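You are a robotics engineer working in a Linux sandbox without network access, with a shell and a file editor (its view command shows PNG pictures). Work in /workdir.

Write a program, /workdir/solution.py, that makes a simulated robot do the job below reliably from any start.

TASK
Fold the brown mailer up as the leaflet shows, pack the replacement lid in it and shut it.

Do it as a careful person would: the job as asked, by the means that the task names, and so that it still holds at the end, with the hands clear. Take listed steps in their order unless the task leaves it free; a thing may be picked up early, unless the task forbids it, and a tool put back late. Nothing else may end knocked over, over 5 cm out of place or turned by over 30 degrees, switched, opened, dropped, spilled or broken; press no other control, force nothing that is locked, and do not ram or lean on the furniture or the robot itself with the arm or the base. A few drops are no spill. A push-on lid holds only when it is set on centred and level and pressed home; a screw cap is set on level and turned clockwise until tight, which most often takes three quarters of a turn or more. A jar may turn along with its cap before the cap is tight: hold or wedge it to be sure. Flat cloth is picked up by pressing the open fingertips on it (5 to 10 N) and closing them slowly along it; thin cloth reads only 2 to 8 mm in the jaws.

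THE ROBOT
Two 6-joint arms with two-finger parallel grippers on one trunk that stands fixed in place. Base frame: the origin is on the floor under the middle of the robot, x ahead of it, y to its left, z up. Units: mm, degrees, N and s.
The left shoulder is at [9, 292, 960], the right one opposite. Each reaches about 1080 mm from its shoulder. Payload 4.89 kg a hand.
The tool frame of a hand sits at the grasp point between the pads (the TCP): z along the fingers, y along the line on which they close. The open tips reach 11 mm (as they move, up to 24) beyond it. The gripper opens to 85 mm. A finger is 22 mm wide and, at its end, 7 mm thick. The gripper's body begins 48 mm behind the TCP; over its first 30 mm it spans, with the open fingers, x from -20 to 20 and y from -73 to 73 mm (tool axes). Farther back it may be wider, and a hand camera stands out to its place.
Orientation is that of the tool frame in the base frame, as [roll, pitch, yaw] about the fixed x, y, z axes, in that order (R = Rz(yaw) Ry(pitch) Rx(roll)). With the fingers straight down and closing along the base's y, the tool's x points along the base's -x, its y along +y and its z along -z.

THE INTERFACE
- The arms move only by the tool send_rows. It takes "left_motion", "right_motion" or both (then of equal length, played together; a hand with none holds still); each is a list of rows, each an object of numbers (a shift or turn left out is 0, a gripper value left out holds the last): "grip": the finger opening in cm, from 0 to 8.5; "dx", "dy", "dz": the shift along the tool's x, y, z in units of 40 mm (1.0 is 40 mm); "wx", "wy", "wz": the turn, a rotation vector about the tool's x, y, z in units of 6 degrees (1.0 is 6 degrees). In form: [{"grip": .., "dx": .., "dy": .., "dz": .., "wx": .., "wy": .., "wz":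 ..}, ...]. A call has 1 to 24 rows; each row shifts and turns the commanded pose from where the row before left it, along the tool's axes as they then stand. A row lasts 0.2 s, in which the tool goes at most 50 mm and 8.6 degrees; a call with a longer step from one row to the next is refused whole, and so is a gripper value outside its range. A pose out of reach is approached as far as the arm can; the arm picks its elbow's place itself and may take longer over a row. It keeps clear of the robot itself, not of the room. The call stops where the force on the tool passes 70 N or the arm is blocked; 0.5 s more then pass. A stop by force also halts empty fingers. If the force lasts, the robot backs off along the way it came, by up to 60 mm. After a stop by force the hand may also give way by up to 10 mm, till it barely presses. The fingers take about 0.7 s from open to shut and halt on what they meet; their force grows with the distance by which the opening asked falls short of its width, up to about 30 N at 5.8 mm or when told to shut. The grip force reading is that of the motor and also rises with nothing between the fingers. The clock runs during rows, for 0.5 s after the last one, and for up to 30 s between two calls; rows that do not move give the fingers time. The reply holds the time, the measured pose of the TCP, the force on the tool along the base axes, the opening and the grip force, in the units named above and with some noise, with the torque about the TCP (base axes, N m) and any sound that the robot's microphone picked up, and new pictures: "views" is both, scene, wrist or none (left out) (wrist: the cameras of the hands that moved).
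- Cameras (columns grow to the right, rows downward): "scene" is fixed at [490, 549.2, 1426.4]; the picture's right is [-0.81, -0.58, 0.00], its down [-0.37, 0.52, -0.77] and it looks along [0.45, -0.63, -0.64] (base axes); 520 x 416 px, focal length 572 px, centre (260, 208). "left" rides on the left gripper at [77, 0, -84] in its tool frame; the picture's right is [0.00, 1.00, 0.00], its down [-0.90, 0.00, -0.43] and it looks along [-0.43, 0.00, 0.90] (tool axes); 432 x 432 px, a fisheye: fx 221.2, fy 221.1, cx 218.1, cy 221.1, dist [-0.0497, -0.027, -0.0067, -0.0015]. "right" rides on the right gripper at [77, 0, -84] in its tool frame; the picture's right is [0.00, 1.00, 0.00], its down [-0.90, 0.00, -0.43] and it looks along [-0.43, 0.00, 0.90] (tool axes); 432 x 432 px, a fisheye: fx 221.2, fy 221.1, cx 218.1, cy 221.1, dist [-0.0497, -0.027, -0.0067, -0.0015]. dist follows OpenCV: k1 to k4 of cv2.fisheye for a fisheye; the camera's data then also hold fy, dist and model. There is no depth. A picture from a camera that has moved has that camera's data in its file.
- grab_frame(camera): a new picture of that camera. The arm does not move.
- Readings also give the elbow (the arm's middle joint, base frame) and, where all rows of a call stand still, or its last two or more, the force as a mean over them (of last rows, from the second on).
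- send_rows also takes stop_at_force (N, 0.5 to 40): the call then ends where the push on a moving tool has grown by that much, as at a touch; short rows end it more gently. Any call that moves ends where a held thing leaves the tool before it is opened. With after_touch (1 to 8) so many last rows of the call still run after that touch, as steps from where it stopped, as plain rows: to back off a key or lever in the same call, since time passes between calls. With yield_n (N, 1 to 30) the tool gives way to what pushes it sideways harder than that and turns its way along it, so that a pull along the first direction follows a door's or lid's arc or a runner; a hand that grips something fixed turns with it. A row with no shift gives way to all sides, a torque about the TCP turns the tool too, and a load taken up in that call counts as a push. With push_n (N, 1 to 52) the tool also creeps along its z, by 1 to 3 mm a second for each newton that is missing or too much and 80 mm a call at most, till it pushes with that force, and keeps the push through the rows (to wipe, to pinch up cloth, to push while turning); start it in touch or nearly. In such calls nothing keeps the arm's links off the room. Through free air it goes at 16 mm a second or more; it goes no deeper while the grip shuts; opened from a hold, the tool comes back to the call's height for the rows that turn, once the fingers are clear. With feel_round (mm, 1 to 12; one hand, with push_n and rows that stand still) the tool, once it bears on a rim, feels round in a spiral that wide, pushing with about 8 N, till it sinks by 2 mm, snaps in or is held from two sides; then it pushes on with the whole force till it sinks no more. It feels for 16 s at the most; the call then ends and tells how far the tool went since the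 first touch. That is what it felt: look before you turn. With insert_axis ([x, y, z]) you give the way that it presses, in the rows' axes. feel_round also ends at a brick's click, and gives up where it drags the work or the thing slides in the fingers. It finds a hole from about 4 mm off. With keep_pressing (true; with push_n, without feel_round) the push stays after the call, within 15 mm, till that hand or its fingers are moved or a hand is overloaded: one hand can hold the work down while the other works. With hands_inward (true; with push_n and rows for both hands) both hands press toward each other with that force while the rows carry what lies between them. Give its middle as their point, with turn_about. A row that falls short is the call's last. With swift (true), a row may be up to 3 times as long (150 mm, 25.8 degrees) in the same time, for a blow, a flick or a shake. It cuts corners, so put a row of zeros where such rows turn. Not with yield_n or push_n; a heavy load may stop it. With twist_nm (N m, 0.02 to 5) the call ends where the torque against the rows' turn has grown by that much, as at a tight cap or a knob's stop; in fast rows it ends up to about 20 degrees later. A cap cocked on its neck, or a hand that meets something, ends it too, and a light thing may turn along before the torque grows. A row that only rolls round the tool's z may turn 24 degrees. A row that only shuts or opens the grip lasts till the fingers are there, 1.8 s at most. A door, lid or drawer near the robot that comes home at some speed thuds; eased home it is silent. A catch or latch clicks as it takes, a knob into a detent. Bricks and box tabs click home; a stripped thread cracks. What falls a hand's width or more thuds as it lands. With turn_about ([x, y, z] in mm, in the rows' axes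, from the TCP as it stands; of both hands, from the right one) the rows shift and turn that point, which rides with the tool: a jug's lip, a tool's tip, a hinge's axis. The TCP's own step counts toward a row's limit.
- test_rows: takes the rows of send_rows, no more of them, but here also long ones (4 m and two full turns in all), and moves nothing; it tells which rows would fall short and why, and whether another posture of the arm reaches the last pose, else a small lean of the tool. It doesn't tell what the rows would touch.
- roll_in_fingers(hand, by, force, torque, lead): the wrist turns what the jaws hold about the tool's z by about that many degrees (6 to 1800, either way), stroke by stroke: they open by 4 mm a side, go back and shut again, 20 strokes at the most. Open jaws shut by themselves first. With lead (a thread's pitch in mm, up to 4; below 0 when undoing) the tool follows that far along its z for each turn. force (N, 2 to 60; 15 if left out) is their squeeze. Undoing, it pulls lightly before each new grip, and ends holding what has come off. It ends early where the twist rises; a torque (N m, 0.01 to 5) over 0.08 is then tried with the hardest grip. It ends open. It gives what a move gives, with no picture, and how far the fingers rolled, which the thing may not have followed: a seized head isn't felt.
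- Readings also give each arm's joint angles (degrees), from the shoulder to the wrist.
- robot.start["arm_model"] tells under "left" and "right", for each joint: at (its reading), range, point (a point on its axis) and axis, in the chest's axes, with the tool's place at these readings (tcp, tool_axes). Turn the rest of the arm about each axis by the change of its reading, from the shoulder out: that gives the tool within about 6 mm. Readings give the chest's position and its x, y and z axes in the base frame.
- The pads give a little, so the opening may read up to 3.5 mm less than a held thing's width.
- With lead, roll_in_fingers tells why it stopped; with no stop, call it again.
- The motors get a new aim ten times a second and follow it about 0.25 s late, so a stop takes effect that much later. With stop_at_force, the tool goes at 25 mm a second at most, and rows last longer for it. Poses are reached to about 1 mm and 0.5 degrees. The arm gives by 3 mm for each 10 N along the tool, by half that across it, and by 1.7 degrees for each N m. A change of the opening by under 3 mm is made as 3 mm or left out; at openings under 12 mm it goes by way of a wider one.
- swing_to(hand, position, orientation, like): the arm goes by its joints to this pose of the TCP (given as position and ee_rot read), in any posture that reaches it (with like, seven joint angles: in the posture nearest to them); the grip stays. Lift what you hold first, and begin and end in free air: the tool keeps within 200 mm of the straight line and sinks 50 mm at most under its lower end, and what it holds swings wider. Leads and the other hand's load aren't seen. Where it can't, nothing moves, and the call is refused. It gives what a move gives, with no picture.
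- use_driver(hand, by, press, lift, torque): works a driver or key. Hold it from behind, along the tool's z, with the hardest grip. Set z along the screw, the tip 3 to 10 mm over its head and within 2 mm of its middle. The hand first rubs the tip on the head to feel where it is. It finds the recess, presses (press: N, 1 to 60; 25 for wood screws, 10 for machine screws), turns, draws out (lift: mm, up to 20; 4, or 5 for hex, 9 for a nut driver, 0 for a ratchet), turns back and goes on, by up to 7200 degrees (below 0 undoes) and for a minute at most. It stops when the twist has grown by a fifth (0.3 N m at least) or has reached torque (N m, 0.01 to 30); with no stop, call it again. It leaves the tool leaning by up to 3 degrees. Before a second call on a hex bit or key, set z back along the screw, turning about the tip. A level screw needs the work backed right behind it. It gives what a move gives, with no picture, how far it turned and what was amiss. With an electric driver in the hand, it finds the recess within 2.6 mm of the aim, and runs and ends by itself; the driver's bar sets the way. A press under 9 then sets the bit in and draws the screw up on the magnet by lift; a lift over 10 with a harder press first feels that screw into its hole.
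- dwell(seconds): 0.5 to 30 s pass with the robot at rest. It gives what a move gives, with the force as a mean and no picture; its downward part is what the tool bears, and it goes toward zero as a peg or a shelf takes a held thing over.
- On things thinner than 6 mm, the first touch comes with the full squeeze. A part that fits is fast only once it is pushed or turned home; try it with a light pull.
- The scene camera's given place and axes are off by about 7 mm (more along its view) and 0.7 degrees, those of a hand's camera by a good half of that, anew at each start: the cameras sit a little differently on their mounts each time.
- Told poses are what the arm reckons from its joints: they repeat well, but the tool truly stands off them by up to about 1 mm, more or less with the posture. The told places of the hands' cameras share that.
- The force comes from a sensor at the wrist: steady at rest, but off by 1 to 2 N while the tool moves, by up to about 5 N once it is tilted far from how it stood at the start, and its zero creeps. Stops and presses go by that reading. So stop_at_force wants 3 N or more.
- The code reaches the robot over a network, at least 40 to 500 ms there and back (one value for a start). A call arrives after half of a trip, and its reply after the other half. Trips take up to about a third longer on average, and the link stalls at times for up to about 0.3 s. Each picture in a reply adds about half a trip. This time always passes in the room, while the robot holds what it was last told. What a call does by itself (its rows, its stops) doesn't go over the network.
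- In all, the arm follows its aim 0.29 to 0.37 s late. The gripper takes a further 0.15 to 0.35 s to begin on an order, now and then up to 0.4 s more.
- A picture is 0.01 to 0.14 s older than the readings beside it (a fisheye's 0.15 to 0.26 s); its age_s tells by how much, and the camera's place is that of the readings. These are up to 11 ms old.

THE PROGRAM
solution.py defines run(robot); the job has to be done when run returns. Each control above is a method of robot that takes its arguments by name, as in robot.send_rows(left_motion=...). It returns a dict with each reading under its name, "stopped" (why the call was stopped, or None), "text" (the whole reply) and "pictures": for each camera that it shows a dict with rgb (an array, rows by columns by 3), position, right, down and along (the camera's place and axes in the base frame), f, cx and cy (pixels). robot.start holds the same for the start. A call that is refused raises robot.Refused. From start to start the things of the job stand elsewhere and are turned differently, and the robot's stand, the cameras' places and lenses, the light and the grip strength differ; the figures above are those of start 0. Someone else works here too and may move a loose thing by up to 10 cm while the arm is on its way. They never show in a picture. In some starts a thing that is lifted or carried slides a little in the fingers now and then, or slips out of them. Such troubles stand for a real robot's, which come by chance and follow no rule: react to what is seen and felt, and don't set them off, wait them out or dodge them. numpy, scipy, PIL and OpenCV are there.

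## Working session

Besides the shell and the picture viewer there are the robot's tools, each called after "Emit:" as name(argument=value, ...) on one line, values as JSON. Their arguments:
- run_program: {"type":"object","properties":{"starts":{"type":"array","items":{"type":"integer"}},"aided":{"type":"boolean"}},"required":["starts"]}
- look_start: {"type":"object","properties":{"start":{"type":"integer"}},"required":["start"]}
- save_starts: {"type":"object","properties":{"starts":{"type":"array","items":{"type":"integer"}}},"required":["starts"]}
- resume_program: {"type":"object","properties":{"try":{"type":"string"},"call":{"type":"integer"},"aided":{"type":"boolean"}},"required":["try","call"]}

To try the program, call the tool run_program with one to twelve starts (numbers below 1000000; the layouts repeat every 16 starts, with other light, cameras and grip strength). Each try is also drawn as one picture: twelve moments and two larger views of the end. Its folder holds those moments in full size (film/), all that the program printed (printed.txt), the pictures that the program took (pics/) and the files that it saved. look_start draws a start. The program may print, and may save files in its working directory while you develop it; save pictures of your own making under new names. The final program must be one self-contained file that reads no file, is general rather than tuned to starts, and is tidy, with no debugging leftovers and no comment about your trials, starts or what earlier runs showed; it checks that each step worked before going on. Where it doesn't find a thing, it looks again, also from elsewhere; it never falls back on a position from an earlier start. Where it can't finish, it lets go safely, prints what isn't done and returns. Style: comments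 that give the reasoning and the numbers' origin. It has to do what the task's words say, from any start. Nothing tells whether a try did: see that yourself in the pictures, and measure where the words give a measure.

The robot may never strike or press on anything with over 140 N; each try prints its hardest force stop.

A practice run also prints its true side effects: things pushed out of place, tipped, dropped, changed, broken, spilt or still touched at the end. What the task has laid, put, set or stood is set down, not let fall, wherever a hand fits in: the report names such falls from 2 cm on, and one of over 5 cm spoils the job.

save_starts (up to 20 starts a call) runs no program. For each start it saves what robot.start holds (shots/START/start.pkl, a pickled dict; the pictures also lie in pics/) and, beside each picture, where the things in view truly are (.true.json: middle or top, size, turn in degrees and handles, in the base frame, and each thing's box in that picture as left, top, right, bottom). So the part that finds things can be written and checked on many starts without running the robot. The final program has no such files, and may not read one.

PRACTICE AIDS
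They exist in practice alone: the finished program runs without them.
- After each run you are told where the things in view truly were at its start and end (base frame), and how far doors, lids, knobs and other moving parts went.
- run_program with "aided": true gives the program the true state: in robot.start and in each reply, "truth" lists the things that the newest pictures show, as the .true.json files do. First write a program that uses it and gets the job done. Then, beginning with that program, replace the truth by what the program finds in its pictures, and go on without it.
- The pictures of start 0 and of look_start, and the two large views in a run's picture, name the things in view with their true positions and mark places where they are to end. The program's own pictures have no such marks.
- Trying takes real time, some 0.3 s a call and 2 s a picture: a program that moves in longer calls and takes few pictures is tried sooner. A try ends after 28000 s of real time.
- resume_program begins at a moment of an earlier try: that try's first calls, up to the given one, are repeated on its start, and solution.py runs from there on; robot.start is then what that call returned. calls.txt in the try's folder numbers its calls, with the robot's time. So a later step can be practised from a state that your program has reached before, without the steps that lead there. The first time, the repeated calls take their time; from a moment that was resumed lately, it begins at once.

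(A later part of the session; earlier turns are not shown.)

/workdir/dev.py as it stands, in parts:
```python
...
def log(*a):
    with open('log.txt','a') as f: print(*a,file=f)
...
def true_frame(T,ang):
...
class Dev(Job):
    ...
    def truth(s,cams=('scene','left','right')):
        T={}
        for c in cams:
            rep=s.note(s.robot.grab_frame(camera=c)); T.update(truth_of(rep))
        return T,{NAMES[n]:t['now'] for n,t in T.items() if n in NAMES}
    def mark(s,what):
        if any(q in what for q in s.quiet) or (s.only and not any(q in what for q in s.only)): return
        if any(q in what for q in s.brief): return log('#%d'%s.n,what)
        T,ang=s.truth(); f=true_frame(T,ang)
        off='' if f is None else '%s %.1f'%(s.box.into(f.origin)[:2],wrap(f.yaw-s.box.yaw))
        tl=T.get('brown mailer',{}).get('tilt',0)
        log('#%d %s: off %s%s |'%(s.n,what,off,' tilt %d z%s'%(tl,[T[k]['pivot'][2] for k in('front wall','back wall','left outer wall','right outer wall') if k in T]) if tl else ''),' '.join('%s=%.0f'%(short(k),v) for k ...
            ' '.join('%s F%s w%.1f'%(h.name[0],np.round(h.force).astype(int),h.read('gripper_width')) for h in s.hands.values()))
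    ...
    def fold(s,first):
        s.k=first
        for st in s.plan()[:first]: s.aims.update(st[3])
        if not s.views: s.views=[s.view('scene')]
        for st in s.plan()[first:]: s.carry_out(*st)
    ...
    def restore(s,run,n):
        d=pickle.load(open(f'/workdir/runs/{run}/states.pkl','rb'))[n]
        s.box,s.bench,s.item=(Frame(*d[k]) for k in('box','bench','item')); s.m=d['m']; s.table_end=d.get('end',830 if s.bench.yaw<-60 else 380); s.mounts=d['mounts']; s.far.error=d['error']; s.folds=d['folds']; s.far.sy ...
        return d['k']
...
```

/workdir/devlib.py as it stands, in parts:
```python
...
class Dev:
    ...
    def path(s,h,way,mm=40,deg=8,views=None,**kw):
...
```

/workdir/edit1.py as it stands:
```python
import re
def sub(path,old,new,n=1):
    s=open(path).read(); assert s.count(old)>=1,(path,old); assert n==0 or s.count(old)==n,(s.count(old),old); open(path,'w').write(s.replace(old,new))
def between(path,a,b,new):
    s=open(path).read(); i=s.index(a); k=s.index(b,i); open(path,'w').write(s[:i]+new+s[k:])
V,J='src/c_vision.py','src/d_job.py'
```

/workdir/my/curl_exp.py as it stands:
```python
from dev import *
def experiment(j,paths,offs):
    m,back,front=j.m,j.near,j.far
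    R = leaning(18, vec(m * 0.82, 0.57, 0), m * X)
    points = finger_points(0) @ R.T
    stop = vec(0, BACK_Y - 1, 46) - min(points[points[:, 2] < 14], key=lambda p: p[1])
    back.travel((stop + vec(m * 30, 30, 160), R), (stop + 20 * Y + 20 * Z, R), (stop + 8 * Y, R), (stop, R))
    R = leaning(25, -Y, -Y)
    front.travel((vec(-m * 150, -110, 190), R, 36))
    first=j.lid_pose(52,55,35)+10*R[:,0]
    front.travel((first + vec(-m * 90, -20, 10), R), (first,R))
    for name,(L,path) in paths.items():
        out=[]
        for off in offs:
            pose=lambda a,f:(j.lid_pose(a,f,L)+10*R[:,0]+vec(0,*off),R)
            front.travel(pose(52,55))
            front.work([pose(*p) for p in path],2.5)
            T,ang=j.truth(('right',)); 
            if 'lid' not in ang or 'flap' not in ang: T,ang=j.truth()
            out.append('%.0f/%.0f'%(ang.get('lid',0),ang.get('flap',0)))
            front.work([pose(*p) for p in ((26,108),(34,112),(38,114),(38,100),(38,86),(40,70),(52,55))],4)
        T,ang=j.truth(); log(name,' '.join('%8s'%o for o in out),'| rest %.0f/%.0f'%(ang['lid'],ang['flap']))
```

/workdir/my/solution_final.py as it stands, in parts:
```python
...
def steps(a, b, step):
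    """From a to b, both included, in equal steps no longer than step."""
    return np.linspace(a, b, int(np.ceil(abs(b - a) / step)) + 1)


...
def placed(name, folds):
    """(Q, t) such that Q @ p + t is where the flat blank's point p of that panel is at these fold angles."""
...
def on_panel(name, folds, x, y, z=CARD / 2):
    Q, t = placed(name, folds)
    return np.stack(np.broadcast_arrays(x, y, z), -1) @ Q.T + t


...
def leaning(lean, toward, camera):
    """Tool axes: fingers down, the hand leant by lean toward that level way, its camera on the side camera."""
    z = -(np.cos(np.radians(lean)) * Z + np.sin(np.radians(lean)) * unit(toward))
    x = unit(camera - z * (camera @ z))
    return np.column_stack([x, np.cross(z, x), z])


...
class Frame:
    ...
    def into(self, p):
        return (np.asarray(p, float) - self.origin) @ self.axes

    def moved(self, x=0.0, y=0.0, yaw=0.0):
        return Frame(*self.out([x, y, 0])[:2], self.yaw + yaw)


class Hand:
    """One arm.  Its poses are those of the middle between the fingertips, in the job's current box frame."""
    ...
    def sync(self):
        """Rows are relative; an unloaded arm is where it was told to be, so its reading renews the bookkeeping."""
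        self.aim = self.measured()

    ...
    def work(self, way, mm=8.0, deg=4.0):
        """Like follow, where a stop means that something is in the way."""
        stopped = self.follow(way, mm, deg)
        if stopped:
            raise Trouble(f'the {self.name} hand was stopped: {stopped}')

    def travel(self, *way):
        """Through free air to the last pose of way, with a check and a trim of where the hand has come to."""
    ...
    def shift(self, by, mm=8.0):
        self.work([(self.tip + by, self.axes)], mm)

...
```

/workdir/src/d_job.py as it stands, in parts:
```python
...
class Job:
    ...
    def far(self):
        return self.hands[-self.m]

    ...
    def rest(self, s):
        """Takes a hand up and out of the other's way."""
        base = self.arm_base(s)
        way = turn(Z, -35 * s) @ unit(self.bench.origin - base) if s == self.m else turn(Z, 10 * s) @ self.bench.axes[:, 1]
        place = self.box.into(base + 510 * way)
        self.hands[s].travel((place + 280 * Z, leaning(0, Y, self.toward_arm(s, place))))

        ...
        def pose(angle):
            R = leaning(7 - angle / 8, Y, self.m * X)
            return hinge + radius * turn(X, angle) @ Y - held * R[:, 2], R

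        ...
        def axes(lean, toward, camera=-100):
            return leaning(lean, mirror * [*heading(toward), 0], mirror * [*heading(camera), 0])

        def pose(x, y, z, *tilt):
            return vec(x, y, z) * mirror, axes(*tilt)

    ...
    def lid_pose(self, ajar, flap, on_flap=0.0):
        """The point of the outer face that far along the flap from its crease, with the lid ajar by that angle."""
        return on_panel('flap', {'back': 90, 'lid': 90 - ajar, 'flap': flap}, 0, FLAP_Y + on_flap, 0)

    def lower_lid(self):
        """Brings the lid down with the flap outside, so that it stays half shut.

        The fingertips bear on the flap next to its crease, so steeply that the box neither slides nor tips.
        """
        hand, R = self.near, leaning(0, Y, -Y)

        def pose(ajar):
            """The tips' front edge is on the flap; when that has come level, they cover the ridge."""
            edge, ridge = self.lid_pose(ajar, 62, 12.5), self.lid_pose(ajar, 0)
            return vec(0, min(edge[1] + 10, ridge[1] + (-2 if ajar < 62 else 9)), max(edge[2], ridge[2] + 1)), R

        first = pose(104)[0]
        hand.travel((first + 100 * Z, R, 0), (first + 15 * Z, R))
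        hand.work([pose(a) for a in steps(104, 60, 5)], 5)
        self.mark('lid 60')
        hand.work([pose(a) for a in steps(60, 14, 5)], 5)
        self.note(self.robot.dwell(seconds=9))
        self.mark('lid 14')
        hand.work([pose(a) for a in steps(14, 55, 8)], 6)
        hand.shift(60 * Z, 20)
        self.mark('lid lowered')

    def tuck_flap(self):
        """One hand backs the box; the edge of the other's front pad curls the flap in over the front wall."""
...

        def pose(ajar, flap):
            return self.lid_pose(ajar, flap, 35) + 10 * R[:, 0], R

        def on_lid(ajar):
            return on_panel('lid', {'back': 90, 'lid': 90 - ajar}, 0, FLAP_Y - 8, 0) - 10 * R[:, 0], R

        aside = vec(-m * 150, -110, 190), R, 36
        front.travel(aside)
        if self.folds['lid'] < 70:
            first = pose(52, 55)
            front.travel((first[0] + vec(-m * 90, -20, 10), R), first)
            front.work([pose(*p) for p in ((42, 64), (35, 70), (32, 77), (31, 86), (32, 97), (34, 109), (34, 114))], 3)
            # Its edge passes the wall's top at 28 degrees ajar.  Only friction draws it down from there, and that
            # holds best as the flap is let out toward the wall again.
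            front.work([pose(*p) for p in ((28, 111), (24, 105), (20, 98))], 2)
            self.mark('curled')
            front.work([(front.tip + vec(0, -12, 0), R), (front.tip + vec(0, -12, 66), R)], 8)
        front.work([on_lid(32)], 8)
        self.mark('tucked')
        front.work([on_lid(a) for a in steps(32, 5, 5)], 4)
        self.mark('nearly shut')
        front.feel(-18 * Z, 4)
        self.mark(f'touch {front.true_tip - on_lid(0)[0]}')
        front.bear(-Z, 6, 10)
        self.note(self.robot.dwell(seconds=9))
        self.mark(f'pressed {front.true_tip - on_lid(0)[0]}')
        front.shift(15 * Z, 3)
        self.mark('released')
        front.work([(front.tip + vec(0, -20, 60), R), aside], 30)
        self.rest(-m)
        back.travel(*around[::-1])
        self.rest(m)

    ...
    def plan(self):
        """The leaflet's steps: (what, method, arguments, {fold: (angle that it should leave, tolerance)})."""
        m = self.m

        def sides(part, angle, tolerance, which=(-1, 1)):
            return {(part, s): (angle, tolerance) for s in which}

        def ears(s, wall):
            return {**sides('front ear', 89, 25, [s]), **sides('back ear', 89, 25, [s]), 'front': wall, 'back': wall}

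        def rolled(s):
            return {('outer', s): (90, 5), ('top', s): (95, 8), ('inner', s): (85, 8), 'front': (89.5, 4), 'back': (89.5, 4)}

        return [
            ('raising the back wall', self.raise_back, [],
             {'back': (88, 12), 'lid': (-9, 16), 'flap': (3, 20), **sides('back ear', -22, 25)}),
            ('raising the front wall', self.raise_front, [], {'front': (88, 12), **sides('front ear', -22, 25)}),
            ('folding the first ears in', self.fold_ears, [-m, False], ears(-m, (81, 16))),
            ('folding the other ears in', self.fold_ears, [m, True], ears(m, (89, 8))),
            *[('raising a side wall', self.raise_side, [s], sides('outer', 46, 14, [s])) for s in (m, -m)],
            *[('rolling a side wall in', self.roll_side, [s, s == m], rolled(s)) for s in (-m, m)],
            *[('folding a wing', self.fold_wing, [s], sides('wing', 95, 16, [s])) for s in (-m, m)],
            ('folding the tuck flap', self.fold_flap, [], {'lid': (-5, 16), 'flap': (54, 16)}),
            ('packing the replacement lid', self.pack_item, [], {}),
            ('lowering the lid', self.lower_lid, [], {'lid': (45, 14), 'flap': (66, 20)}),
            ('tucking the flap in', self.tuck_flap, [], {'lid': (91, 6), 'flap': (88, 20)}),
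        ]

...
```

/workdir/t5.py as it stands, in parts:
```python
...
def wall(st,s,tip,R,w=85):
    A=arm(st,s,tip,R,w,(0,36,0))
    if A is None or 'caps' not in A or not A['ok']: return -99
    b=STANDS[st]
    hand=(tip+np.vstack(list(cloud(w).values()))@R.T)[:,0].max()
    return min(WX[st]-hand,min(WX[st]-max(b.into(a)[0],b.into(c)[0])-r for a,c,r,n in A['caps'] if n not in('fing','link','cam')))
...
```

```bash
cd /workdir && cat > e.py <<'EOF'
from edit1 import *
sub(J,"steps(60, 14, 5)","steps(60, 5, 5)")
sub(J,"steps(14, 55, 8)","steps(5, 55, 8)")
sub('my/curl_exp.py',"(L,path) in","(L,speed,path) in")
sub('my/curl_exp.py',"path],2.5)","path],speed)")
EOF
python3 e.py; cat > solution.py <<'EOF'
import sys; sys.path[:0]=['/workdir','/workdir/my']
from curl_exp import *
def run(robot):
    j=Dev(robot); k=j.restore('081_start245',801); j.only=('lid 14','lowered')
    j.lower_lid(); j.rest(j.m)
    T,ang=j.truth(); j.box=j.box.moved(0,j.box.into(true_frame(T,ang).origin)[1]-0.9)
    A=[(42,64),(35,70),(32,77)]; P1=A+[(30,86),(30,97),(30,107),(27,111),(24,109),(20,101)]
    experiment(j,dict(P1=(35,2.5,P1),P1fast=(35,6,P1),
     P5=(35,2.5,A+[(30,86),(29,97),(29,105),(26,108),(23,107),(19,100)]),
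     ),[(-5,0),(-3.5,0),(-2,0),(0,0),(2,0),(4,0),(0,2.5),(0,-2.5)])
EOF
```

```text
(no output)
```

Emit:
resume_program(try="081_start245", call=801, aided=true)

```text
start 245: the program ran to its end; ended at 2002 s after 230 calls; force stops 0; side effects: none; picture: runs/089_start245/film.png
truly, at the start (base frame, mm): brown mailer middle [488.0, 555.0, 741.0], turned -51.0 degrees; replacement lid middle [680.0, 354.0, 756.0], turned 130.0 degrees; brown mailer inside top [491.0, 557.0, 743.0], turned -51.0 degrees; brown mailer left outer wall middle [410.0, 649.0, 741.0], turned to -0.0 degrees (shut 90.0, open 0.0); brown mailer left wall top middle [390.0, 675.0, 741.0], turned to 0.0 degrees (shut 90.0, open 0.0); brown mailer left back ear middle [480.0, 697.0, 741.0], turned to 0.0 degrees (shut 90.0, open 0.0); brown mailer left inner wall middle [369.0, 699.0, 741.0], turned to 0.0 degrees (shut 90.0, open 0.0); brown mailer left front ear middle [350.0, 590.0, 741.0], turned to -0.0 degrees (shut 90.0, open 0.0); brown mailer back wall middle [554.0, 609.0, 741.0], turned to -0.0 degrees (shut 90.0, open 0.0); brown mailer left lid wing middle [554.0, 742.0, 741.0], turned to 0.0 degrees (shut 90.0, open 0.0); brown mailer front wall middle [422.0, 501.0, 741.0], turned to -0.0 degrees (shut 90.0, open 0.0); brown mailer lid middle [619.0, 662.0, 741.0], turned to -0.0 degrees (shut 90.0, open 0.0); brown mailer right back ear middle [625.0, 519.0, 741.0], turned to 0.0 degrees (shut 90.0, open 0.0); brown mailer tuck flap middle [681.0, 713.0, 741.0], turned to -0.0 degrees (shut 90.0, open 0.0); brown mailer right outer wall middle [565.0, 460.0, 741.0], turned to -0.0 degrees (shut 90.0, open 0.0); brown mailer right lid wing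 middle [685.0, 582.0, 741.0], turned to 0.0 degrees (shut 90.0, open 0.0)
truly, at the end (base frame, mm): brown mailer middle [621.0, 388.0, 741.0], turned -44.0 degrees; replacement lid middle [618.0, 384.0, 759.0], turned 85.0 degrees; brown mailer inside top [624.0, 391.0, 743.0], turned -44.0 degrees; brown mailer back wall middle [660.0, 429.0, 771.0], turned to 90.5 degrees (shut 90.0, open 0.0); brown mailer tuck flap middle [586.0, 351.0, 854.0], turned to 72.0 degrees (shut 90.0, open 0.0); brown mailer lid middle [630.0, 397.0, 834.0], turned to 50.7 degrees (shut 90.0, open 0.0); brown mailer right wall top middle [686.0, 326.0, 800.0], turned to 87.9 degrees (shut 90.0, open 0.0); brown mailer right inner wall middle [683.0, 328.0, 771.0], turned to 91.4 degrees (shut 90.0, open 0.0); brown mailer left back ear middle [578.0, 473.0, 769.0], turned to 89.5 degrees (shut 90.0, open 0.0); brown mailer right outer wall middle [689.0, 323.0, 771.0], turned to 89.5 degrees (shut 90.0, open 0.0); brown mailer left lid wing middle [563.0, 443.0, 818.0], turned to 95.8 degrees (shut 90.0, open 0.0); brown mailer left wall top middle [556.0, 450.0, 799.0], turned to 92.9 degrees (shut 90.0, open 0.0); brown mailer left inner wall middle [559.0, 448.0, 771.0], turned to 86.4 degrees (shut 90.0, open 0.0); brown mailer front wall middle [582.0, 347.0, 770.0], turned to 90.3 degrees (shut 90.0, open 0.0); brown mailer left outer wall middle [553.0, 453.0, 771.0], turned to 89.5 degrees (shut 90.0, open 0.0)
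truly, parts that move: brown mailer left outer wall turns from 90 (shut) to 0 (open) degrees: -0 at the start, -0 to 89.5 on the way, 89.5 at the end; brown mailer left wall top turns from 90 (shut) to 0 (open) degrees: 0 at the start, 0 to 93 on the way, 92.9 at the end; brown mailer left back ear turns from 90 (shut) to 0 (open) degrees: 0 at the start, 0 to 89.5 on the way, 89.5 at the end; brown mailer left inner wall turns from 90 (shut) to 0 (open) degrees: 0 at the start, 0 to 86.4 on the way, 86.4 at the end; brown mailer left front ear turns from 90 (shut) to 0 (open) degrees: -0 at the start, -0 to -0 on the way, -0 at the end; brown mailer back wall turns from 90 (shut) to 0 (open) degrees: -0 at the start, -0 to 91.3 on the way, 90.5 at the end; brown mailer left lid wing turns from 90 (shut) to 0 (open) degrees: 0 at the start, 0 to 96 on the way, 95.8 at the end; brown mailer front wall turns from 90 (shut) to 0 (open) degrees: -0 at the start, -0 to 90.3 on the way, 90.3 at the end
```

```bash
cd /workdir && ./lastlog 260 | sed -E 's/(L|R)(be|fe|i|o|t)=[-0-9]+ //g'
```

```text
/workdir/runs/089_start245/
#812 lid 14: off [-1.1  0.8] -0.2 | Lw=96 Rw=95 back=91 flap=65 front=90 lid=83 | l F[0 0 1] w0.0 r F[-1  1  0] w40.4
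#817 lid lowered: off [-1.   1.7] -0.1 | Lw=96 Rw=95 back=91 flap=65 front=90 lid=51 | l F[0 0 0] w0.0 r F[-1  1  0] w40.4
P1   67/104   68/103   70/103   73/106   72/108   72/112   68/106   71/106 | rest 50/71
P1fast   65/104   67/103   69/103   71/106   71/109   71/113   69/106   71/106 | rest 51/72
P5   63/104   66/104   69/103   70/104   72/107   72/111   69/103   71/106 | rest 51/72
```

```bash
cd /workdir && cat > e.py <<'EOF'
from edit1 import *
between(J,"        if self.folds['lid'] < 70:","        self.mark('nearly shut')","""        if self.folds['lid'] < 61:  # any lower, the flap is inside already
            first = pose(50, 55)
            front.travel((first[0] + vec(-m * 90, -20, 10), R), first)
            front.work([pose(*p) for p in ((42, 64), (35, 70), (32, 77), (30, 86), (30, 97), (30, 108))], 2.5)
            # Its edge passes the wall's top at 28 degrees ajar.  Only friction draws it down from there, which holds
            # best while the flap is still being bent; then it is let out against the wall.
            front.work([pose(*p) for p in ((27, 112), (24, 110), (20, 102))], 2.5)
            self.mark('curled')
            front.shift(-30 * Y, 4)
        # This way round, the fingers also clear a flap that has sprung out again.
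        front.work([(vec(0, -92, 148), R), (vec(0, -40, 140), R), on_lid(40)], 20)
        self.mark('tucked')
        front.work([on_lid(a) for a in steps(40, 5, 5)], 5)
""")
sub(J,"{'lid': (45, 14), 'flap': (66, 20)}","{'lid': (50, 14), 'flap': (66, 20)}")
sub(J,"""        front.shift(15 * Z, 3)
        self.mark('released')
        front.work([(front.tip + vec(0, -20, 60), R), aside], 30)
""","""        front.shift(15 * Z, 3)
        self.mark('released')
        front.work([(front.tip + vec(0, -10, 80), R), aside], 30)
""")
EOF
python3 e.py
cat > solution.py <<'EOF'
import sys; sys.path[:0]=['/workdir','/workdir/my']
from dev import *
def run(robot):
    j=Dev(robot); k=j.restore('081_start245',801); j.only=('curled','tucked','nearly','released','trouble')
    tuck=j.tuck_flap; n=[0]
    def bad():
        e=j.far.error; n[0]+=1
        if n[0]==1: j.far.error=e+j.box.axes@vec(0,-10,0); j.far.sync()
        tuck(); j.far.error=e; j.far.sync()
    j.tuck_flap=bad
    j.fold(12)
EOF
```

```text
(no output)
```

Emit:
resume_program(try="081_start245", call=801, aided=true)

```text
start 245: the program crashed; ended at 1831 s after 210 calls; force stops 0; side effects: none; picture: runs/090_start245/film.png
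truly, at the start (base frame, mm): brown mailer middle [488.0, 555.0, 741.0], turned -51.0 degrees; replacement lid middle [680.0, 354.0, 756.0], turned 130.0 degrees; brown mailer inside top [491.0, 557.0, 743.0], turned -51.0 degrees; brown mailer left outer wall middle [410.0, 649.0, 741.0], turned to -0.0 degrees (shut 90.0, open 0.0); brown mailer left wall top middle [390.0, 675.0, 741.0], turned to 0.0 degrees (shut 90.0, open 0.0); brown mailer left back ear middle [480.0, 697.0, 741.0], turned to 0.0 degrees (shut 90.0, open 0.0); brown mailer left inner wall middle [369.0, 699.0, 741.0], turned to 0.0 degrees (shut 90.0, open 0.0); brown mailer left front ear middle [350.0, 590.0, 741.0], turned to -0.0 degrees (shut 90.0, open 0.0); brown mailer back wall middle [554.0, 609.0, 741.0], turned to -0.0 degrees (shut 90.0, open 0.0); brown mailer left lid wing middle [554.0, 742.0, 741.0], turned to 0.0 degrees (shut 90.0, open 0.0); brown mailer front wall middle [422.0, 501.0, 741.0], turned to -0.0 degrees (shut 90.0, open 0.0); brown mailer lid middle [619.0, 662.0, 741.0], turned to -0.0 degrees (shut 90.0, open 0.0); brown mailer right back ear middle [625.0, 519.0, 741.0], turned to 0.0 degrees (shut 90.0, open 0.0); brown mailer tuck flap middle [681.0, 713.0, 741.0], turned to -0.0 degrees (shut 90.0, open 0.0); brown mailer right outer wall middle [565.0, 460.0, 741.0], turned to -0.0 degrees (shut 90.0, open 0.0); brown mailer right lid wing middle [685.0, 582.0, 741.0], turned to 0.0 degrees (shut 90.0, open 0.0)
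truly, at the end (base frame, mm): brown mailer middle [612.0, 378.0, 741.0], turned -44.0 degrees; replacement lid middle [607.0, 371.0, 759.0], turned 85.0 degrees; brown mailer left lid wing middle [553.0, 432.0, 815.0], turned to 95.9 degrees (shut 90.0, open 0.0); brown mailer left wall top middle [547.0, 441.0, 799.0], turned to 92.9 degrees (shut 90.0, open 0.0); brown mailer left outer wall middle [545.0, 443.0, 771.0], turned to 89.5 degrees (shut 90.0, open 0.0); brown mailer left inner wall middle [550.0, 438.0, 771.0], turned to 86.4 degrees (shut 90.0, open 0.0); brown mailer lid middle [619.0, 386.0, 831.0], turned to 53.3 degrees (shut 90.0, open 0.0); brown mailer tuck flap middle [571.0, 336.0, 855.0], turned to 53.9 degrees (shut 90.0, open 0.0); brown mailer back wall middle [651.0, 418.0, 771.0], turned to 91.3 degrees (shut 90.0, open 0.0); leaflet middle [778.0, 915.0, 873.0], turned -26.0 degrees; brown mailer front wall middle [573.0, 338.0, 770.0], turned to 90.9 degrees (shut 90.0, open 0.0)
truly, parts that move: brown mailer left outer wall turns from 90 (shut) to 0 (open) degrees: -0 at the start, -0 to 89.5 on the way, 89.5 at the end; brown mailer left wall top turns from 90 (shut) to 0 (open) degrees: 0 at the start, 0 to 93 on the way, 92.9 at the end; brown mailer left back ear turns from 90 (shut) to 0 (open) degrees: 0 at the start, 0 to 89.5 on the way, 89.5 at the end; brown mailer left inner wall turns from 90 (shut) to 0 (open) degrees: 0 at the start, 0 to 86.4 on the way, 86.4 at the end; brown mailer left front ear turns from 90 (shut) to 0 (open) degrees: -0 at the start, -0 to -0 on the way, -0 at the end; brown mailer back wall turns from 90 (shut) to 0 (open) degrees: -0 at the start, -0 to 91.3 on the way, 91.3 at the end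; brown mailer left lid wing turns from 90 (shut) to 0 (open) degrees: 0 at the start, 0 to 96 on the way, 95.9 at the end; brown mailer front wall turns from 90 (shut) to 0 (open) degrees: -0 at the start, -0 to 91.4 on the way, 90.9 at the end
Traceback (most recent call last):
  File "solution.py", line 11, in run
    j.fold(12)
    ~~~~~~^^^^
  File "/workdir/dev.py", line 82, in fold
    for st in s.plan()[first:]: s.carry_out(*st)
                                ~~~~~~~~~~~^^^^^
  File "/workdir/src/d_job.py", line 914, in carry_out
    raise Trouble('it failed three times')
dev.Trouble: it failed three times
```

```bash
cd /workdir && ./lastlog 260 | sed -E 's/(L|R)(be|fe|i|o|t)=[-0-9]+ //g'
```

```text
/workdir/runs/090_start245/
#824 DONE 12 lowering the l | m 0.91 0.90 0.62 0.62 | err [ 1.  -0.8  0.2] | bench [ 9.6 40.1  1.1] | lid=50(51) flap=68(66)
#841 curled: off [-0.6  0. ] 0.2 | Lw=96 Rw=94 back=91 flap=94 front=90 lid=65 | l F[0 1 1] w0.0 r F[-1  1  1] w36.4
#846 tucked: off [-0.6  1.2] 0.2 tilt 2 z[745.0, 741.0, 743.0, 743.0] | Lw=96 back=91 flap=67 front=90 lid=52 | l F[ 1  5 -1] w0.0 r F[-1 -4  5] w36.4
#850 nearly shut: off [-0.6  0.1] 0.3 | Lw=96 back=91 flap=64 front=90 lid=84 | l F[0 0 1] w0.0 r F[-1  0  2] w36.4
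#860 released: off [-0.7  0.2] 0.2 | Lw=96 back=91 flap=54 front=91 lid=79 | l F[ 0 -1  1] w0.0 r F[-1  2  1] w36.4
#886 FAILED 13 tucking the fl | m 0.62 0.83 0.84 0.85 | err [ 0.7 -1.2  0.1] | bench [ 9.7 38.8  1.3] | lid=53(53) flap=55(54)
#899 curled: off [-2.3  4. ] -1.1 | Lw=96 back=91 flap=92 front=91 lid=71 | l F[ 0 13 -2] w0.0 r F[  1 -13  10] w34.0
#904 tucked: off [-0.9 -0.8] 0.2 | Lw=96 back=91 flap=67 front=91 lid=53 | l F[0 0 1] w0.0 r F[-1  2  1] w35.6
#908 nearly shut: off [-0.7 -1.5] 0.0 | Lw=96 back=91 flap=67 front=91 lid=83 | l F[0 0 1] w0.0 r F[-2  2  2] w35.6
#917 released: off [-0.8 -1.6] -0.1 | Lw=96 back=91 flap=54 front=91 lid=79 | l F[0 0 1] w0.0 r F[-1  2  1] w35.6
#947 FAILED 13 tucking the fl | m 0.62 0.82 0.83 0.84 | err [ 0.6 -1.1 -0. ] | bench [ 9.9 29.1  1.2] | lid=53(53) flap=55(54)
#965 curled: off [-2.   4.1] -0.3 | Lw=96 back=91 flap=91 front=91 lid=73 | l F[ 1 12 -2] w0.0 r F[ -1 -10  10] w36.4
   MOVED replacement lid [617.0, 381.0, 759.0] [609.0, 373.0, 759.0]
#970 tucked: off [-1.4 -0.2] -0.2 | Lw=96 back=91 flap=67 front=91 lid=53 | l F[ 0 -1  1] w0.0 r F[-1  1  0] w35.6
#974 nearly shut: off [-1.2 -0.8] -0.1 | Lw=96 back=91 flap=67 front=91 lid=84 | l F[ 0 -1  1] w0.0 r F[-2  2  2] w35.6
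#984 released: off [-1.4 -0.7] -0.3 | Lw=96 back=91 flap=54 front=91 lid=79 | l F[ 0 -1  1] w0.0 r F[0 2 1] w35.6
#1011 FAILED 13 tucking the fl | m 0.57 0.84 0.84 0.85 | err [ 0.9 -1.7  0. ] | bench [ 9.7 24.3  0.8] | lid=53(53) flap=54(54)
```

```bash
cd /workdir && cat > e.py <<'EOF'
from edit1 import *
between(J,"        if self.folds['lid'] < 61:","            # Its edge passes","""        ajar, flap = 90 - self.folds['lid'], self.folds['flap']
        if flap < 85:  # else it is inside already
            # The pads stick where they first touch, so they come in square to the flap as it stands.
            first = pose(ajar, flap - 25)
            front.travel((first[0] + vec(-m * 90, -20, 10), R), first)
            front.work([pose(*p) for p in ((ajar, flap), (35, max(flap, 63)), (32, 76), (31, 86), (30, 97), (30, 108))], 2.5)
""")
sub(J,"(vec(0, -40, 140), R), on_lid(40)","(vec(0, -25, 141), R), on_lid(40)")
between('my/curl_exp.py',"            front.travel(pose(52,55))","            T,ang=j.truth(('right',))","""            T,ang=j.truth(('right',))
            if 'lid' not in ang or 'flap' not in ang: T,ang=j.truth()
            a0,f0=90-ang['lid']+off[2],ang['flap']
            front.travel(pose(a0,f0-25))
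            front.work([pose(*p) for p in [(a0,f0),(35,max(f0,63))]+path],speed)
""")
sub('my/curl_exp.py',"vec(0,*off)","vec(0,*off[:2])")
sub('my/curl_exp.py',"out.append('%.0f/%.0f'%(","out.append('%.0f/%.0f>%.0f/%.0f'%(90-a0+off[2],f0,")
EOF
python3 e.py; cat > solution.py <<'EOF'
import sys; sys.path[:0]=['/workdir','/workdir/my']
from curl_exp import *
def run(robot):
    j=Dev(robot); k=j.restore('090_start245',886)
    P=[(32, 76), (31, 86), (30, 97), (30, 108),(27, 112), (24, 110), (20, 102)]
    experiment(j,dict(P=(35,2.5,P)),[(0,0,0),(-5,0,0),(-3,0,0),(3,0,0),(5,0,0),(0,3,0),(0,-3,0),(0,0,2),(0,0,-2),(0,0,3.5),(0,0,-3.5),(-2,-2,1.5),(2,2,-1.5),(-2,2,-1.5),(2,-2,1.5)])
EOF
```

```text
(no output)
```

Emit:
resume_program(try="090_start245", call=886, aided=true)

```text
start 245: the program ran to its end; ended at 1937 s after 147 calls; force stops 0; side effects: none; picture: runs/091_start245/film.png
truly, at the start (base frame, mm): brown mailer middle [488.0, 555.0, 741.0], turned -51.0 degrees; replacement lid middle [680.0, 354.0, 756.0], turned 130.0 degrees; brown mailer inside top [491.0, 557.0, 743.0], turned -51.0 degrees; brown mailer left outer wall middle [410.0, 649.0, 741.0], turned to -0.0 degrees (shut 90.0, open 0.0); brown mailer left wall top middle [390.0, 675.0, 741.0], turned to 0.0 degrees (shut 90.0, open 0.0); brown mailer left back ear middle [480.0, 697.0, 741.0], turned to 0.0 degrees (shut 90.0, open 0.0); brown mailer left inner wall middle [369.0, 699.0, 741.0], turned to 0.0 degrees (shut 90.0, open 0.0); brown mailer left front ear middle [350.0, 590.0, 741.0], turned to -0.0 degrees (shut 90.0, open 0.0); brown mailer back wall middle [554.0, 609.0, 741.0], turned to -0.0 degrees (shut 90.0, open 0.0); brown mailer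 left lid wing middle [554.0, 742.0, 741.0], turned to 0.0 degrees (shut 90.0, open 0.0); brown mailer front wall middle [422.0, 501.0, 741.0], turned to -0.0 degrees (shut 90.0, open 0.0); brown mailer lid middle [619.0, 662.0, 741.0], turned to -0.0 degrees (shut 90.0, open 0.0); brown mailer right back ear middle [625.0, 519.0, 741.0], turned to 0.0 degrees (shut 90.0, open 0.0); brown mailer tuck flap middle [681.0, 713.0, 741.0], turned to -0.0 degrees (shut 90.0, open 0.0); brown mailer right outer wall middle [565.0, 460.0, 741.0], turned to -0.0 degrees (shut 90.0, open 0.0); brown mailer right lid wing middle [685.0, 582.0, 741.0], turned to 0.0 degrees (shut 90.0, open 0.0)
truly, at the end (base frame, mm): brown mailer middle [623.0, 391.0, 741.0], turned -44.0 degrees; replacement lid middle [618.0, 384.0, 759.0], turned 86.0 degrees; brown mailer inside top [626.0, 394.0, 743.0], turned -44.0 degrees; brown mailer back wall middle [662.0, 432.0, 771.0], turned to 90.4 degrees (shut 90.0, open 0.0); brown mailer tuck flap middle [587.0, 353.0, 854.0], turned to 67.9 degrees (shut 90.0, open 0.0); brown mailer lid middle [632.0, 400.0, 833.0], turned to 51.8 degrees (shut 90.0, open 0.0); brown mailer right wall top middle [689.0, 329.0, 800.0], turned to 87.9 degrees (shut 90.0, open 0.0); brown mailer right inner wall middle [686.0, 331.0, 771.0], turned to 91.4 degrees (shut 90.0, open 0.0); brown mailer left back ear middle [579.0, 476.0, 769.0], turned to 89.5 degrees (shut 90.0, open 0.0); brown mailer left lid wing middle [565.0, 445.0, 817.0], turned to 95.8 degrees (shut 90.0, open 0.0); brown mailer right outer wall middle [691.0, 326.0, 771.0], turned to 89.5 degrees (shut 90.0, open 0.0); brown mailer left wall top middle [558.0, 453.0, 799.0], turned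 to 92.9 degrees (shut 90.0, open 0.0); brown mailer left inner wall middle [561.0, 450.0, 771.0], turned to 86.4 degrees (shut 90.0, open 0.0); brown mailer left outer wall middle [555.0, 455.0, 771.0], turned to 89.5 degrees (shut 90.0, open 0.0); brown mailer front wall middle [584.0, 350.0, 770.0], turned to 89.9 degrees (shut 90.0, open 0.0)
truly, parts that move: brown mailer left outer wall turns from 90 (shut) to 0 (open) degrees: -0 at the start, -0 to 89.5 on the way, 89.5 at the end; brown mailer left wall top turns from 90 (shut) to 0 (open) degrees: 0 at the start, 0 to 93 on the way, 92.9 at the end; brown mailer left back ear turns from 90 (shut) to 0 (open) degrees: 0 at the start, 0 to 89.5 on the way, 89.5 at the end; brown mailer left inner wall turns from 90 (shut) to 0 (open) degrees: 0 at the start, 0 to 86.4 on the way, 86.4 at the end; brown mailer left front ear turns from 90 (shut) to 0 (open) degrees: -0 at the start, -0 to -0 on the way, -0 at the end; brown mailer back wall turns from 90 (shut) to 0 (open) degrees: -0 at the start, -0 to 91.3 on the way, 90.4 at the end; brown mailer left lid wing turns from 90 (shut) to 0 (open) degrees: 0 at the start, 0 to 96 on the way, 95.8 at the end; brown mailer front wall turns from 90 (shut) to 0 (open) degrees: -0 at the start, -0 to 91.4 on the way, 89.9 at the end
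```

```bash
cd /workdir && ./lastlog 460
```

```text
/workdir/runs/091_start245/
P 53/54>70/94 53/67>64/96 48/67>62/99 46/67>70/103 51/67>72/106 51/68>64/104 51/68>69/103 52/68>66/103 52/68>66/103 52/68>66/103 52/68>66/103 52/68>66/103 53/68>69/103 51/68>63/98 47/68>71/102 | rest 52/68
```

```bash
cd /workdir && cat > solution.py <<'EOF'
import sys; sys.path[:0]=['/workdir','/workdir/my']
from dev import *
def run(robot):
    j=Dev(robot); k=j.restore('090_start245',886); j.only=('w ',)
    work=Hand.work
    def w2(s,way,*a,**kw):
        if a and a[0]==2.5:
            for i,p in enumerate(way):
                work(s,[p],*a,**kw); T,ang=j.truth(); f=true_frame(T,ang)
                c=f.into(j.box.out(s.true_tip-10*s.axes[:,0])); Q,t=placed('flap',{'back':ang.get('back',90),'lid':ang['lid'],'flap':ang['flap']})
                log('lid %.1f flap %.1f back %.1f'%(ang['lid'],ang['flap'],ang.get('back',0)),'contact',(c-t)@Q-[0,FLAP_Y,0],'box',j.box.into(f.origin)[:2],'F',s.force)
            if len(way)==3: raise Trouble
        else: work(s,way,*a,**kw)
    Hand.work=w2
    log(j.folds['lid'],j.folds['flap'])
    try: j.tuck_flap()
    except Trouble: pass
EOF
```

```text
(no output)
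```

Emit:
resume_program(try="090_start245", call=886, aided=true)

```text
start 245: the program ran to its end; ended at 1667 s after 43 calls; force stops 0; side effects: post box front is still touched; post box flap is still touched; post box back is still touched; picture: runs/092_start245/film.png
truly, at the start (base frame, mm): brown mailer middle [488.0, 555.0, 741.0], turned -51.0 degrees; replacement lid middle [680.0, 354.0, 756.0], turned 130.0 degrees; brown mailer inside top [491.0, 557.0, 743.0], turned -51.0 degrees; brown mailer left outer wall middle [410.0, 649.0, 741.0], turned to -0.0 degrees (shut 90.0, open 0.0); brown mailer left wall top middle [390.0, 675.0, 741.0], turned to 0.0 degrees (shut 90.0, open 0.0); brown mailer left back ear middle [480.0, 697.0, 741.0], turned to 0.0 degrees (shut 90.0, open 0.0); brown mailer left inner wall middle [369.0, 699.0, 741.0], turned to 0.0 degrees (shut 90.0, open 0.0); brown mailer left front ear middle [350.0, 590.0, 741.0], turned to -0.0 degrees (shut 90.0, open 0.0); brown mailer back wall middle [554.0, 609.0, 741.0], turned to -0.0 degrees (shut 90.0, open 0.0); brown mailer left lid wing middle [554.0, 742.0, 741.0], turned to 0.0 degrees (shut 90.0, open 0.0); brown mailer front wall middle [422.0, 501.0, 741.0], turned to -0.0 degrees (shut 90.0, open 0.0); brown mailer lid middle [619.0, 662.0, 741.0], turned to -0.0 degrees (shut 90.0, open 0.0); brown mailer right back ear middle [625.0, 519.0, 741.0], turned to 0.0 degrees (shut 90.0, open 0.0); brown mailer tuck flap middle [681.0, 713.0, 741.0], turned to -0.0 degrees (shut 90.0, open 0.0); brown mailer right outer wall middle [565.0, 460.0, 741.0], turned to -0.0 degrees (shut 90.0, open 0.0); brown mailer right lid wing middle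 [685.0, 582.0, 741.0], turned to 0.0 degrees (shut 90.0, open 0.0)
truly, at the end (base frame, mm): brown mailer middle [621.0, 387.0, 741.0], turned -43.0 degrees; brown mailer tuck flap middle [587.0, 352.0, 806.0], turned to 107.5 degrees (shut 90.0, open 0.0); brown mailer back wall middle [659.0, 428.0, 771.0], turned to 90.7 degrees (shut 90.0, open 0.0); brown mailer front wall middle [582.0, 346.0, 770.0], turned to 90.7 degrees (shut 90.0, open 0.0); brown mailer lid middle [623.0, 389.0, 816.0], turned to 72.3 degrees (shut 90.0, open 0.0); brown mailer left lid wing middle [560.0, 439.0, 796.0], turned to 95.9 degrees (shut 90.0, open 0.0); brown mailer right wall top middle [686.0, 325.0, 800.0], turned to 87.9 degrees (shut 90.0, open 0.0); brown mailer right inner wall middle [683.0, 328.0, 771.0], turned to 91.3 degrees (shut 90.0, open 0.0); brown mailer left back ear middle [577.0, 472.0, 769.0], turned to 89.5 degrees (shut 90.0, open 0.0); brown mailer left wall top middle [555.0, 449.0, 799.0], turned to 93.0 degrees (shut 90.0, open 0.0); brown mailer right outer wall middle [689.0, 323.0, 771.0], turned to 89.5 degrees (shut 90.0, open 0.0); brown mailer left inner wall middle [558.0, 446.0, 771.0], turned to 86.3 degrees (shut 90.0, open 0.0); brown mailer left outer wall middle [553.0, 451.0, 771.0], turned to 89.5 degrees (shut 90.0, open 0.0)
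truly, parts that move: brown mailer left outer wall turns from 90 (shut) to 0 (open) degrees: -0 at the start, -0 to 89.5 on the way, 89.5 at the end; brown mailer left wall top turns from 90 (shut) to 0 (open) degrees: 0 at the start, 0 to 93 on the way, 93 at the end; brown mailer left back ear turns from 90 (shut) to 0 (open) degrees: 0 at the start, 0 to 89.5 on the way, 89.5 at the end; brown mailer left inner wall turns from 90 (shut) to 0 (open) degrees: 0 at the start, 0 to 86.3 on the way, 86.3 at the end; brown mailer left front ear turns from 90 (shut) to 0 (open) degrees: -0 at the start, -0 to -0 on the way, -0 at the end; brown mailer back wall turns from 90 (shut) to 0 (open) degrees: -0 at the start, -0 to 91.2 on the way, 90.7 at the end; brown mailer left lid wing turns from 90 (shut) to 0 (open) degrees: 0 at the start, 0 to 96 on the way, 95.9 at the end; brown mailer front wall turns from 90 (shut) to 0 (open) degrees: -0 at the start, -0 to 90.9 on the way, 90.7 at the end
```

```bash
cd /workdir && ./lastlog 460
```

```text
/workdir/runs/092_start245/
52.94342427267889 54.68270388350389
lid 52.9 flap 57.1 back 91.1 contact [ 0.4 31.3 -2.4] box [-1.1 -0.8] F [-0.9  1.8  1. ]
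lid 55.1 flap 63.6 back 91.1 contact [ 0.2 31.1 -1.1] box [-1.  -0.7] F [-0.7  1.   1.3]
lid 59.0 flap 78.1 back 91.0 contact [-0.1 30.2 -1.8] box [-0.9 -0.5] F [-0.2  0.1  1.7]
lid 60.2 flap 89.2 back 91.0 contact [-0.3 29.4 -2.1] box [-0.8 -0.4] F [-1.4 -0.4  1.6]
lid 62.0 flap 100.6 back 90.9 contact [-0.4 28.8 -2.4] box [-0.7 -0.2] F [-0.9 -2.5  3.5]
lid 62.4 flap 113.0 back 90.7 contact [-0.1 28.6 -2.5] box [-0.8  0. ] F [-0.6 -2.6  1.8]
lid 66.1 flap 118.2 back 90.7 contact [-0.3 28.2 -2.6] box [-0.8 -0. ] F [ 0.2 -2.3  2.2]
lid 69.4 flap 115.8 back 90.7 contact [-0.2 28.3 -2.6] box [-0.8 -0. ] F [-0.6 -1.7  1.9]
lid 72.3 flap 107.5 back 90.7 contact [-0.2 29.  -2.6] box [-0.8 -0.2] F [-0.4 -1.   2.9]
```

```bash
cd /workdir && cat > e.py <<'EOF'
from edit1 import *
between(J,"        def pose(ajar, flap):\n            return self.lid_pose(ajar, flap, 35)","        def on_lid(ajar):","""        def pose(ajar, flap):
            \"\"\"The backstop has pushed the box 2 mm forward, and its back wall in by a degree.\"\"\"
            folds = {'back': 91, 'lid': 89 - ajar, 'flap': flap}
            return on_panel('flap', folds, 0, FLAP_Y + 32, 0) - 2 * Y + 11 * R[:, 0], R

""")
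sub(J,"ajar, flap = 90 - self.folds['lid']","ajar, flap = 89 - self.folds['lid']")
sub(J,"(32, 76), (31, 86), (30, 97), (30, 108))","(33, 76), (32, 86), (32, 97), (31, 110))")
sub(J,"((27, 112), (24, 110), (20, 102))","((27, 117), (23, 114), (19, 106))")
f='my/curl_exp.py'
sub(f,"j.lid_pose(a,f,L)+10*R[:,0]+vec(0,*off[:2])","on_panel('flap',{'back':91,'lid':89-a,'flap':f},0,FLAP_Y+L,0)-2*Y+11*R[:,0]+vec(0,*off[:2])")
sub(f,"a0,f0=90-","a0,f0=89-"); sub(f,"(90-a0+off[2]","(89-a0+off[2]")
sub(f,"    R = leaning(25, -Y, -Y)\n","    Rb=R; R = leaning(25, -Y, -Y)\n")
sub(f,"            front.travel(pose(a0,f0-25))","            back.travel((stop,Rb)); front.travel(pose(a0,f0-25))")
sub(f,"((26,108),(34,112),(38,114),(38,100),(38,86),(40,70),(52,55))","((25,112),(32,116),(36,116),(35,100),(34,86),(34,70),(40,45))")
sub(f,"out.append('%.0f/%.0f>%.0f/%.0f'%(","out.append('%s %.0f/%.0f>%.0f/%.0f\\n'%(off,")
EOF
python3 e.py; cat > solution.py <<'EOF'
import sys; sys.path[:0]=['/workdir','/workdir/my']
from curl_exp import *
def run(robot):
    j=Dev(robot); k=j.restore('090_start245',886)
    P=[(33, 76), (32, 86), (32, 97), (31, 110),(27, 117), (23, 114), (19, 106)]
    experiment(j,dict(P=(32,2.5,P)),[(0,0,0),(0,0,0),(-3,0,0),(3,0,0),(0,3,0),(0,-3,0),(0,0,2),(0,0,-2),(-2,-2,1.5),(2,2,-1.5),(-2,2,-1.5),(2,-2,1.5),(2,-2,-1.5),(-2,2,1.5),(5,0,0),(-5,0,0),(0,0,3.5),(0,0,-3.5)])
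EOF
```

```text
(no output)
```

Emit:
resume_program(try="090_start245", call=886, aided=true)

```text
start 245: the program ran to its end; ended at 1996 s after 196 calls; force stops 0; side effects: none; picture: runs/093_start245/film.png
truly, at the start (base frame, mm): brown mailer middle [488.0, 555.0, 741.0], turned -51.0 degrees; replacement lid middle [680.0, 354.0, 756.0], turned 130.0 degrees; brown mailer inside top [491.0, 557.0, 743.0], turned -51.0 degrees; brown mailer left outer wall middle [410.0, 649.0, 741.0], turned to -0.0 degrees (shut 90.0, open 0.0); brown mailer left wall top middle [390.0, 675.0, 741.0], turned to 0.0 degrees (shut 90.0, open 0.0); brown mailer left back ear middle [480.0, 697.0, 741.0], turned to 0.0 degrees (shut 90.0, open 0.0); brown mailer left inner wall middle [369.0, 699.0, 741.0], turned to 0.0 degrees (shut 90.0, open 0.0); brown mailer left front ear middle [350.0, 590.0, 741.0], turned to -0.0 degrees (shut 90.0, open 0.0); brown mailer back wall middle [554.0, 609.0, 741.0], turned to -0.0 degrees (shut 90.0, open 0.0); brown mailer left lid wing middle [554.0, 742.0, 741.0], turned to 0.0 degrees (shut 90.0, open 0.0); brown mailer front wall middle [422.0, 501.0, 741.0], turned to -0.0 degrees (shut 90.0, open 0.0); brown mailer lid middle [619.0, 662.0, 741.0], turned to -0.0 degrees (shut 90.0, open 0.0); brown mailer right back ear middle [625.0, 519.0, 741.0], turned to 0.0 degrees (shut 90.0, open 0.0); brown mailer tuck flap middle [681.0, 713.0, 741.0], turned to -0.0 degrees (shut 90.0, open 0.0); brown mailer right outer wall middle [565.0, 460.0, 741.0], turned to -0.0 degrees (shut 90.0, open 0.0); brown mailer right lid wing middle [685.0, 582.0, 741.0], turned to 0.0 degrees (shut 90.0, open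 0.0)
truly, at the end (base frame, mm): brown mailer middle [619.0, 387.0, 741.0], turned -43.0 degrees; replacement lid middle [616.0, 383.0, 759.0], turned 86.0 degrees; brown mailer inside top [622.0, 390.0, 743.0], turned -43.0 degrees; brown mailer back wall middle [658.0, 428.0, 771.0], turned to 90.4 degrees (shut 90.0, open 0.0); brown mailer tuck flap middle [583.0, 349.0, 849.0], turned to 72.7 degrees (shut 90.0, open 0.0); brown mailer lid middle [627.0, 396.0, 832.0], turned to 53.2 degrees (shut 90.0, open 0.0); brown mailer right wall top middle [685.0, 325.0, 800.0], turned to 87.9 degrees (shut 90.0, open 0.0); brown mailer right inner wall middle [682.0, 328.0, 771.0], turned to 91.4 degrees (shut 90.0, open 0.0); brown mailer left back ear middle [575.0, 472.0, 769.0], turned to 89.5 degrees (shut 90.0, open 0.0); brown mailer right outer wall middle [687.0, 323.0, 771.0], turned to 89.5 degrees (shut 90.0, open 0.0); brown mailer front wall middle [580.0, 346.0, 770.0], turned to 90.0 degrees (shut 90.0, open 0.0); brown mailer left lid wing middle [560.0, 441.0, 816.0], turned to 95.8 degrees (shut 90.0, open 0.0); brown mailer left wall top middle [553.0, 449.0, 799.0], turned to 92.9 degrees (shut 90.0, open 0.0); brown mailer left inner wall middle [556.0, 447.0, 771.0], turned to 86.4 degrees (shut 90.0, open 0.0); brown mailer left outer wall middle [551.0, 452.0, 771.0], turned to 89.5 degrees (shut 90.0, open 0.0)
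truly, parts that move: brown mailer left outer wall turns from 90 (shut) to 0 (open) degrees: -0 at the start, -0 to 89.5 on the way, 89.5 at the end; brown mailer left wall top turns from 90 (shut) to 0 (open) degrees: 0 at the start, 0 to 93 on the way, 92.9 at the end; brown mailer left back ear turns from 90 (shut) to 0 (open) degrees: 0 at the start, 0 to 89.5 on the way, 89.5 at the end; brown mailer left inner wall turns from 90 (shut) to 0 (open) degrees: 0 at the start, 0 to 86.4 on the way, 86.4 at the end; brown mailer left front ear turns from 90 (shut) to 0 (open) degrees: -0 at the start, -0 to -0 on the way, -0 at the end; brown mailer back wall turns from 90 (shut) to 0 (open) degrees: -0 at the start, -0 to 91.2 on the way, 90.4 at the end; brown mailer left lid wing turns from 90 (shut) to 0 (open) degrees: 0 at the start, 0 to 96 on the way, 95.8 at the end; brown mailer front wall turns from 90 (shut) to 0 (open) degrees: -0 at the start, -0 to 90.9 on the way, 90 at the end
```

```bash
cd /workdir && ./lastlog 460
```

```text
/workdir/runs/093_start245/
P (0, 0, 0) 53/54>71/106
 (0, 0, 0) 53/68>70/105
 (-3, 0, 0) 53/68>68/103
 (3, 0, 0) 53/68>72/109
 (0, 3, 0) 53/69>69/104
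 (0, -3, 0) 53/69>70/106
 (0, 0, 2) 53/69>71/105
 (0, 0, -2) 53/69>70/104
 (-2, -2, 1.5) 53/69>70/102
 (2, 2, -1.5) 53/69>70/108
 (-2, 2, -1.5) 53/69>67/103
 (2, -2, 1.5) 53/69>73/109
 (2, -2, -1.5) 53/70>70/111
 (-2, 2, 1.5) 53/71>67/103
 (5, 0, 0) 53/71>69/115
 (-5, 0, 0) 52/73>65/104
 (0, 0, 3.5) 53/73>71/105
 (0, 0, -3.5) 53/73>69/106
 | rest 53/73
```

```bash
cd /workdir
./build x; cp -r src my/src_093; grep -v -E 'DONE|click' runs/081_start241/log.txt | cut -c1-150
```

```text
1545 lines; longest 128
#16 survey 0.86 [ 1.6 -0.7 -8.3  0.1  0.1 -0. ]
#19 flat 0.90
#19 survey end 830
   item [ 2.9 -2.1  4. ] at [667.1  99.4]
#37 push from [360.1 103.9  15.8]
#53 flat 0.98
#53 push from [244.7  55.6  16.4]
#71 flat 0.96
#71 push from [163.7  44.7   3.5]
#85 flat 0.95
#85 push from [ 7.9 16.   3.2]
#98 flat 0.93
#98 push from [0.9 1.1 1.1]
   item [ 3.4 -2.5  4. ] at [667.8  98.4]
#147 survey far 0.82 [-1.5 -1.   0. ] [-1.7 -4.   9.7  0.   0.  -0.1]
#149 READY bench [626.  244.7 740. ] -90.03131828686638
   item [ 1.  -0.2  4. ] at [667.1 101.8]
   MOVED replacement lid [732.0, -416.0, 756.0] [665.0, -355.0, 756.0]
#745 item gripped 52.4
#764 item in box [np.float32(0.0), np.float32(0.0)]
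   item [-0.4 -0.8 -2. ] at [605.1  35.5]
#787 item gripped 58.5
#791 item carried True
#810 item in box [np.float32(1.0), np.float32(1.0)]
   packed [-2.7 -5.6] 45
```

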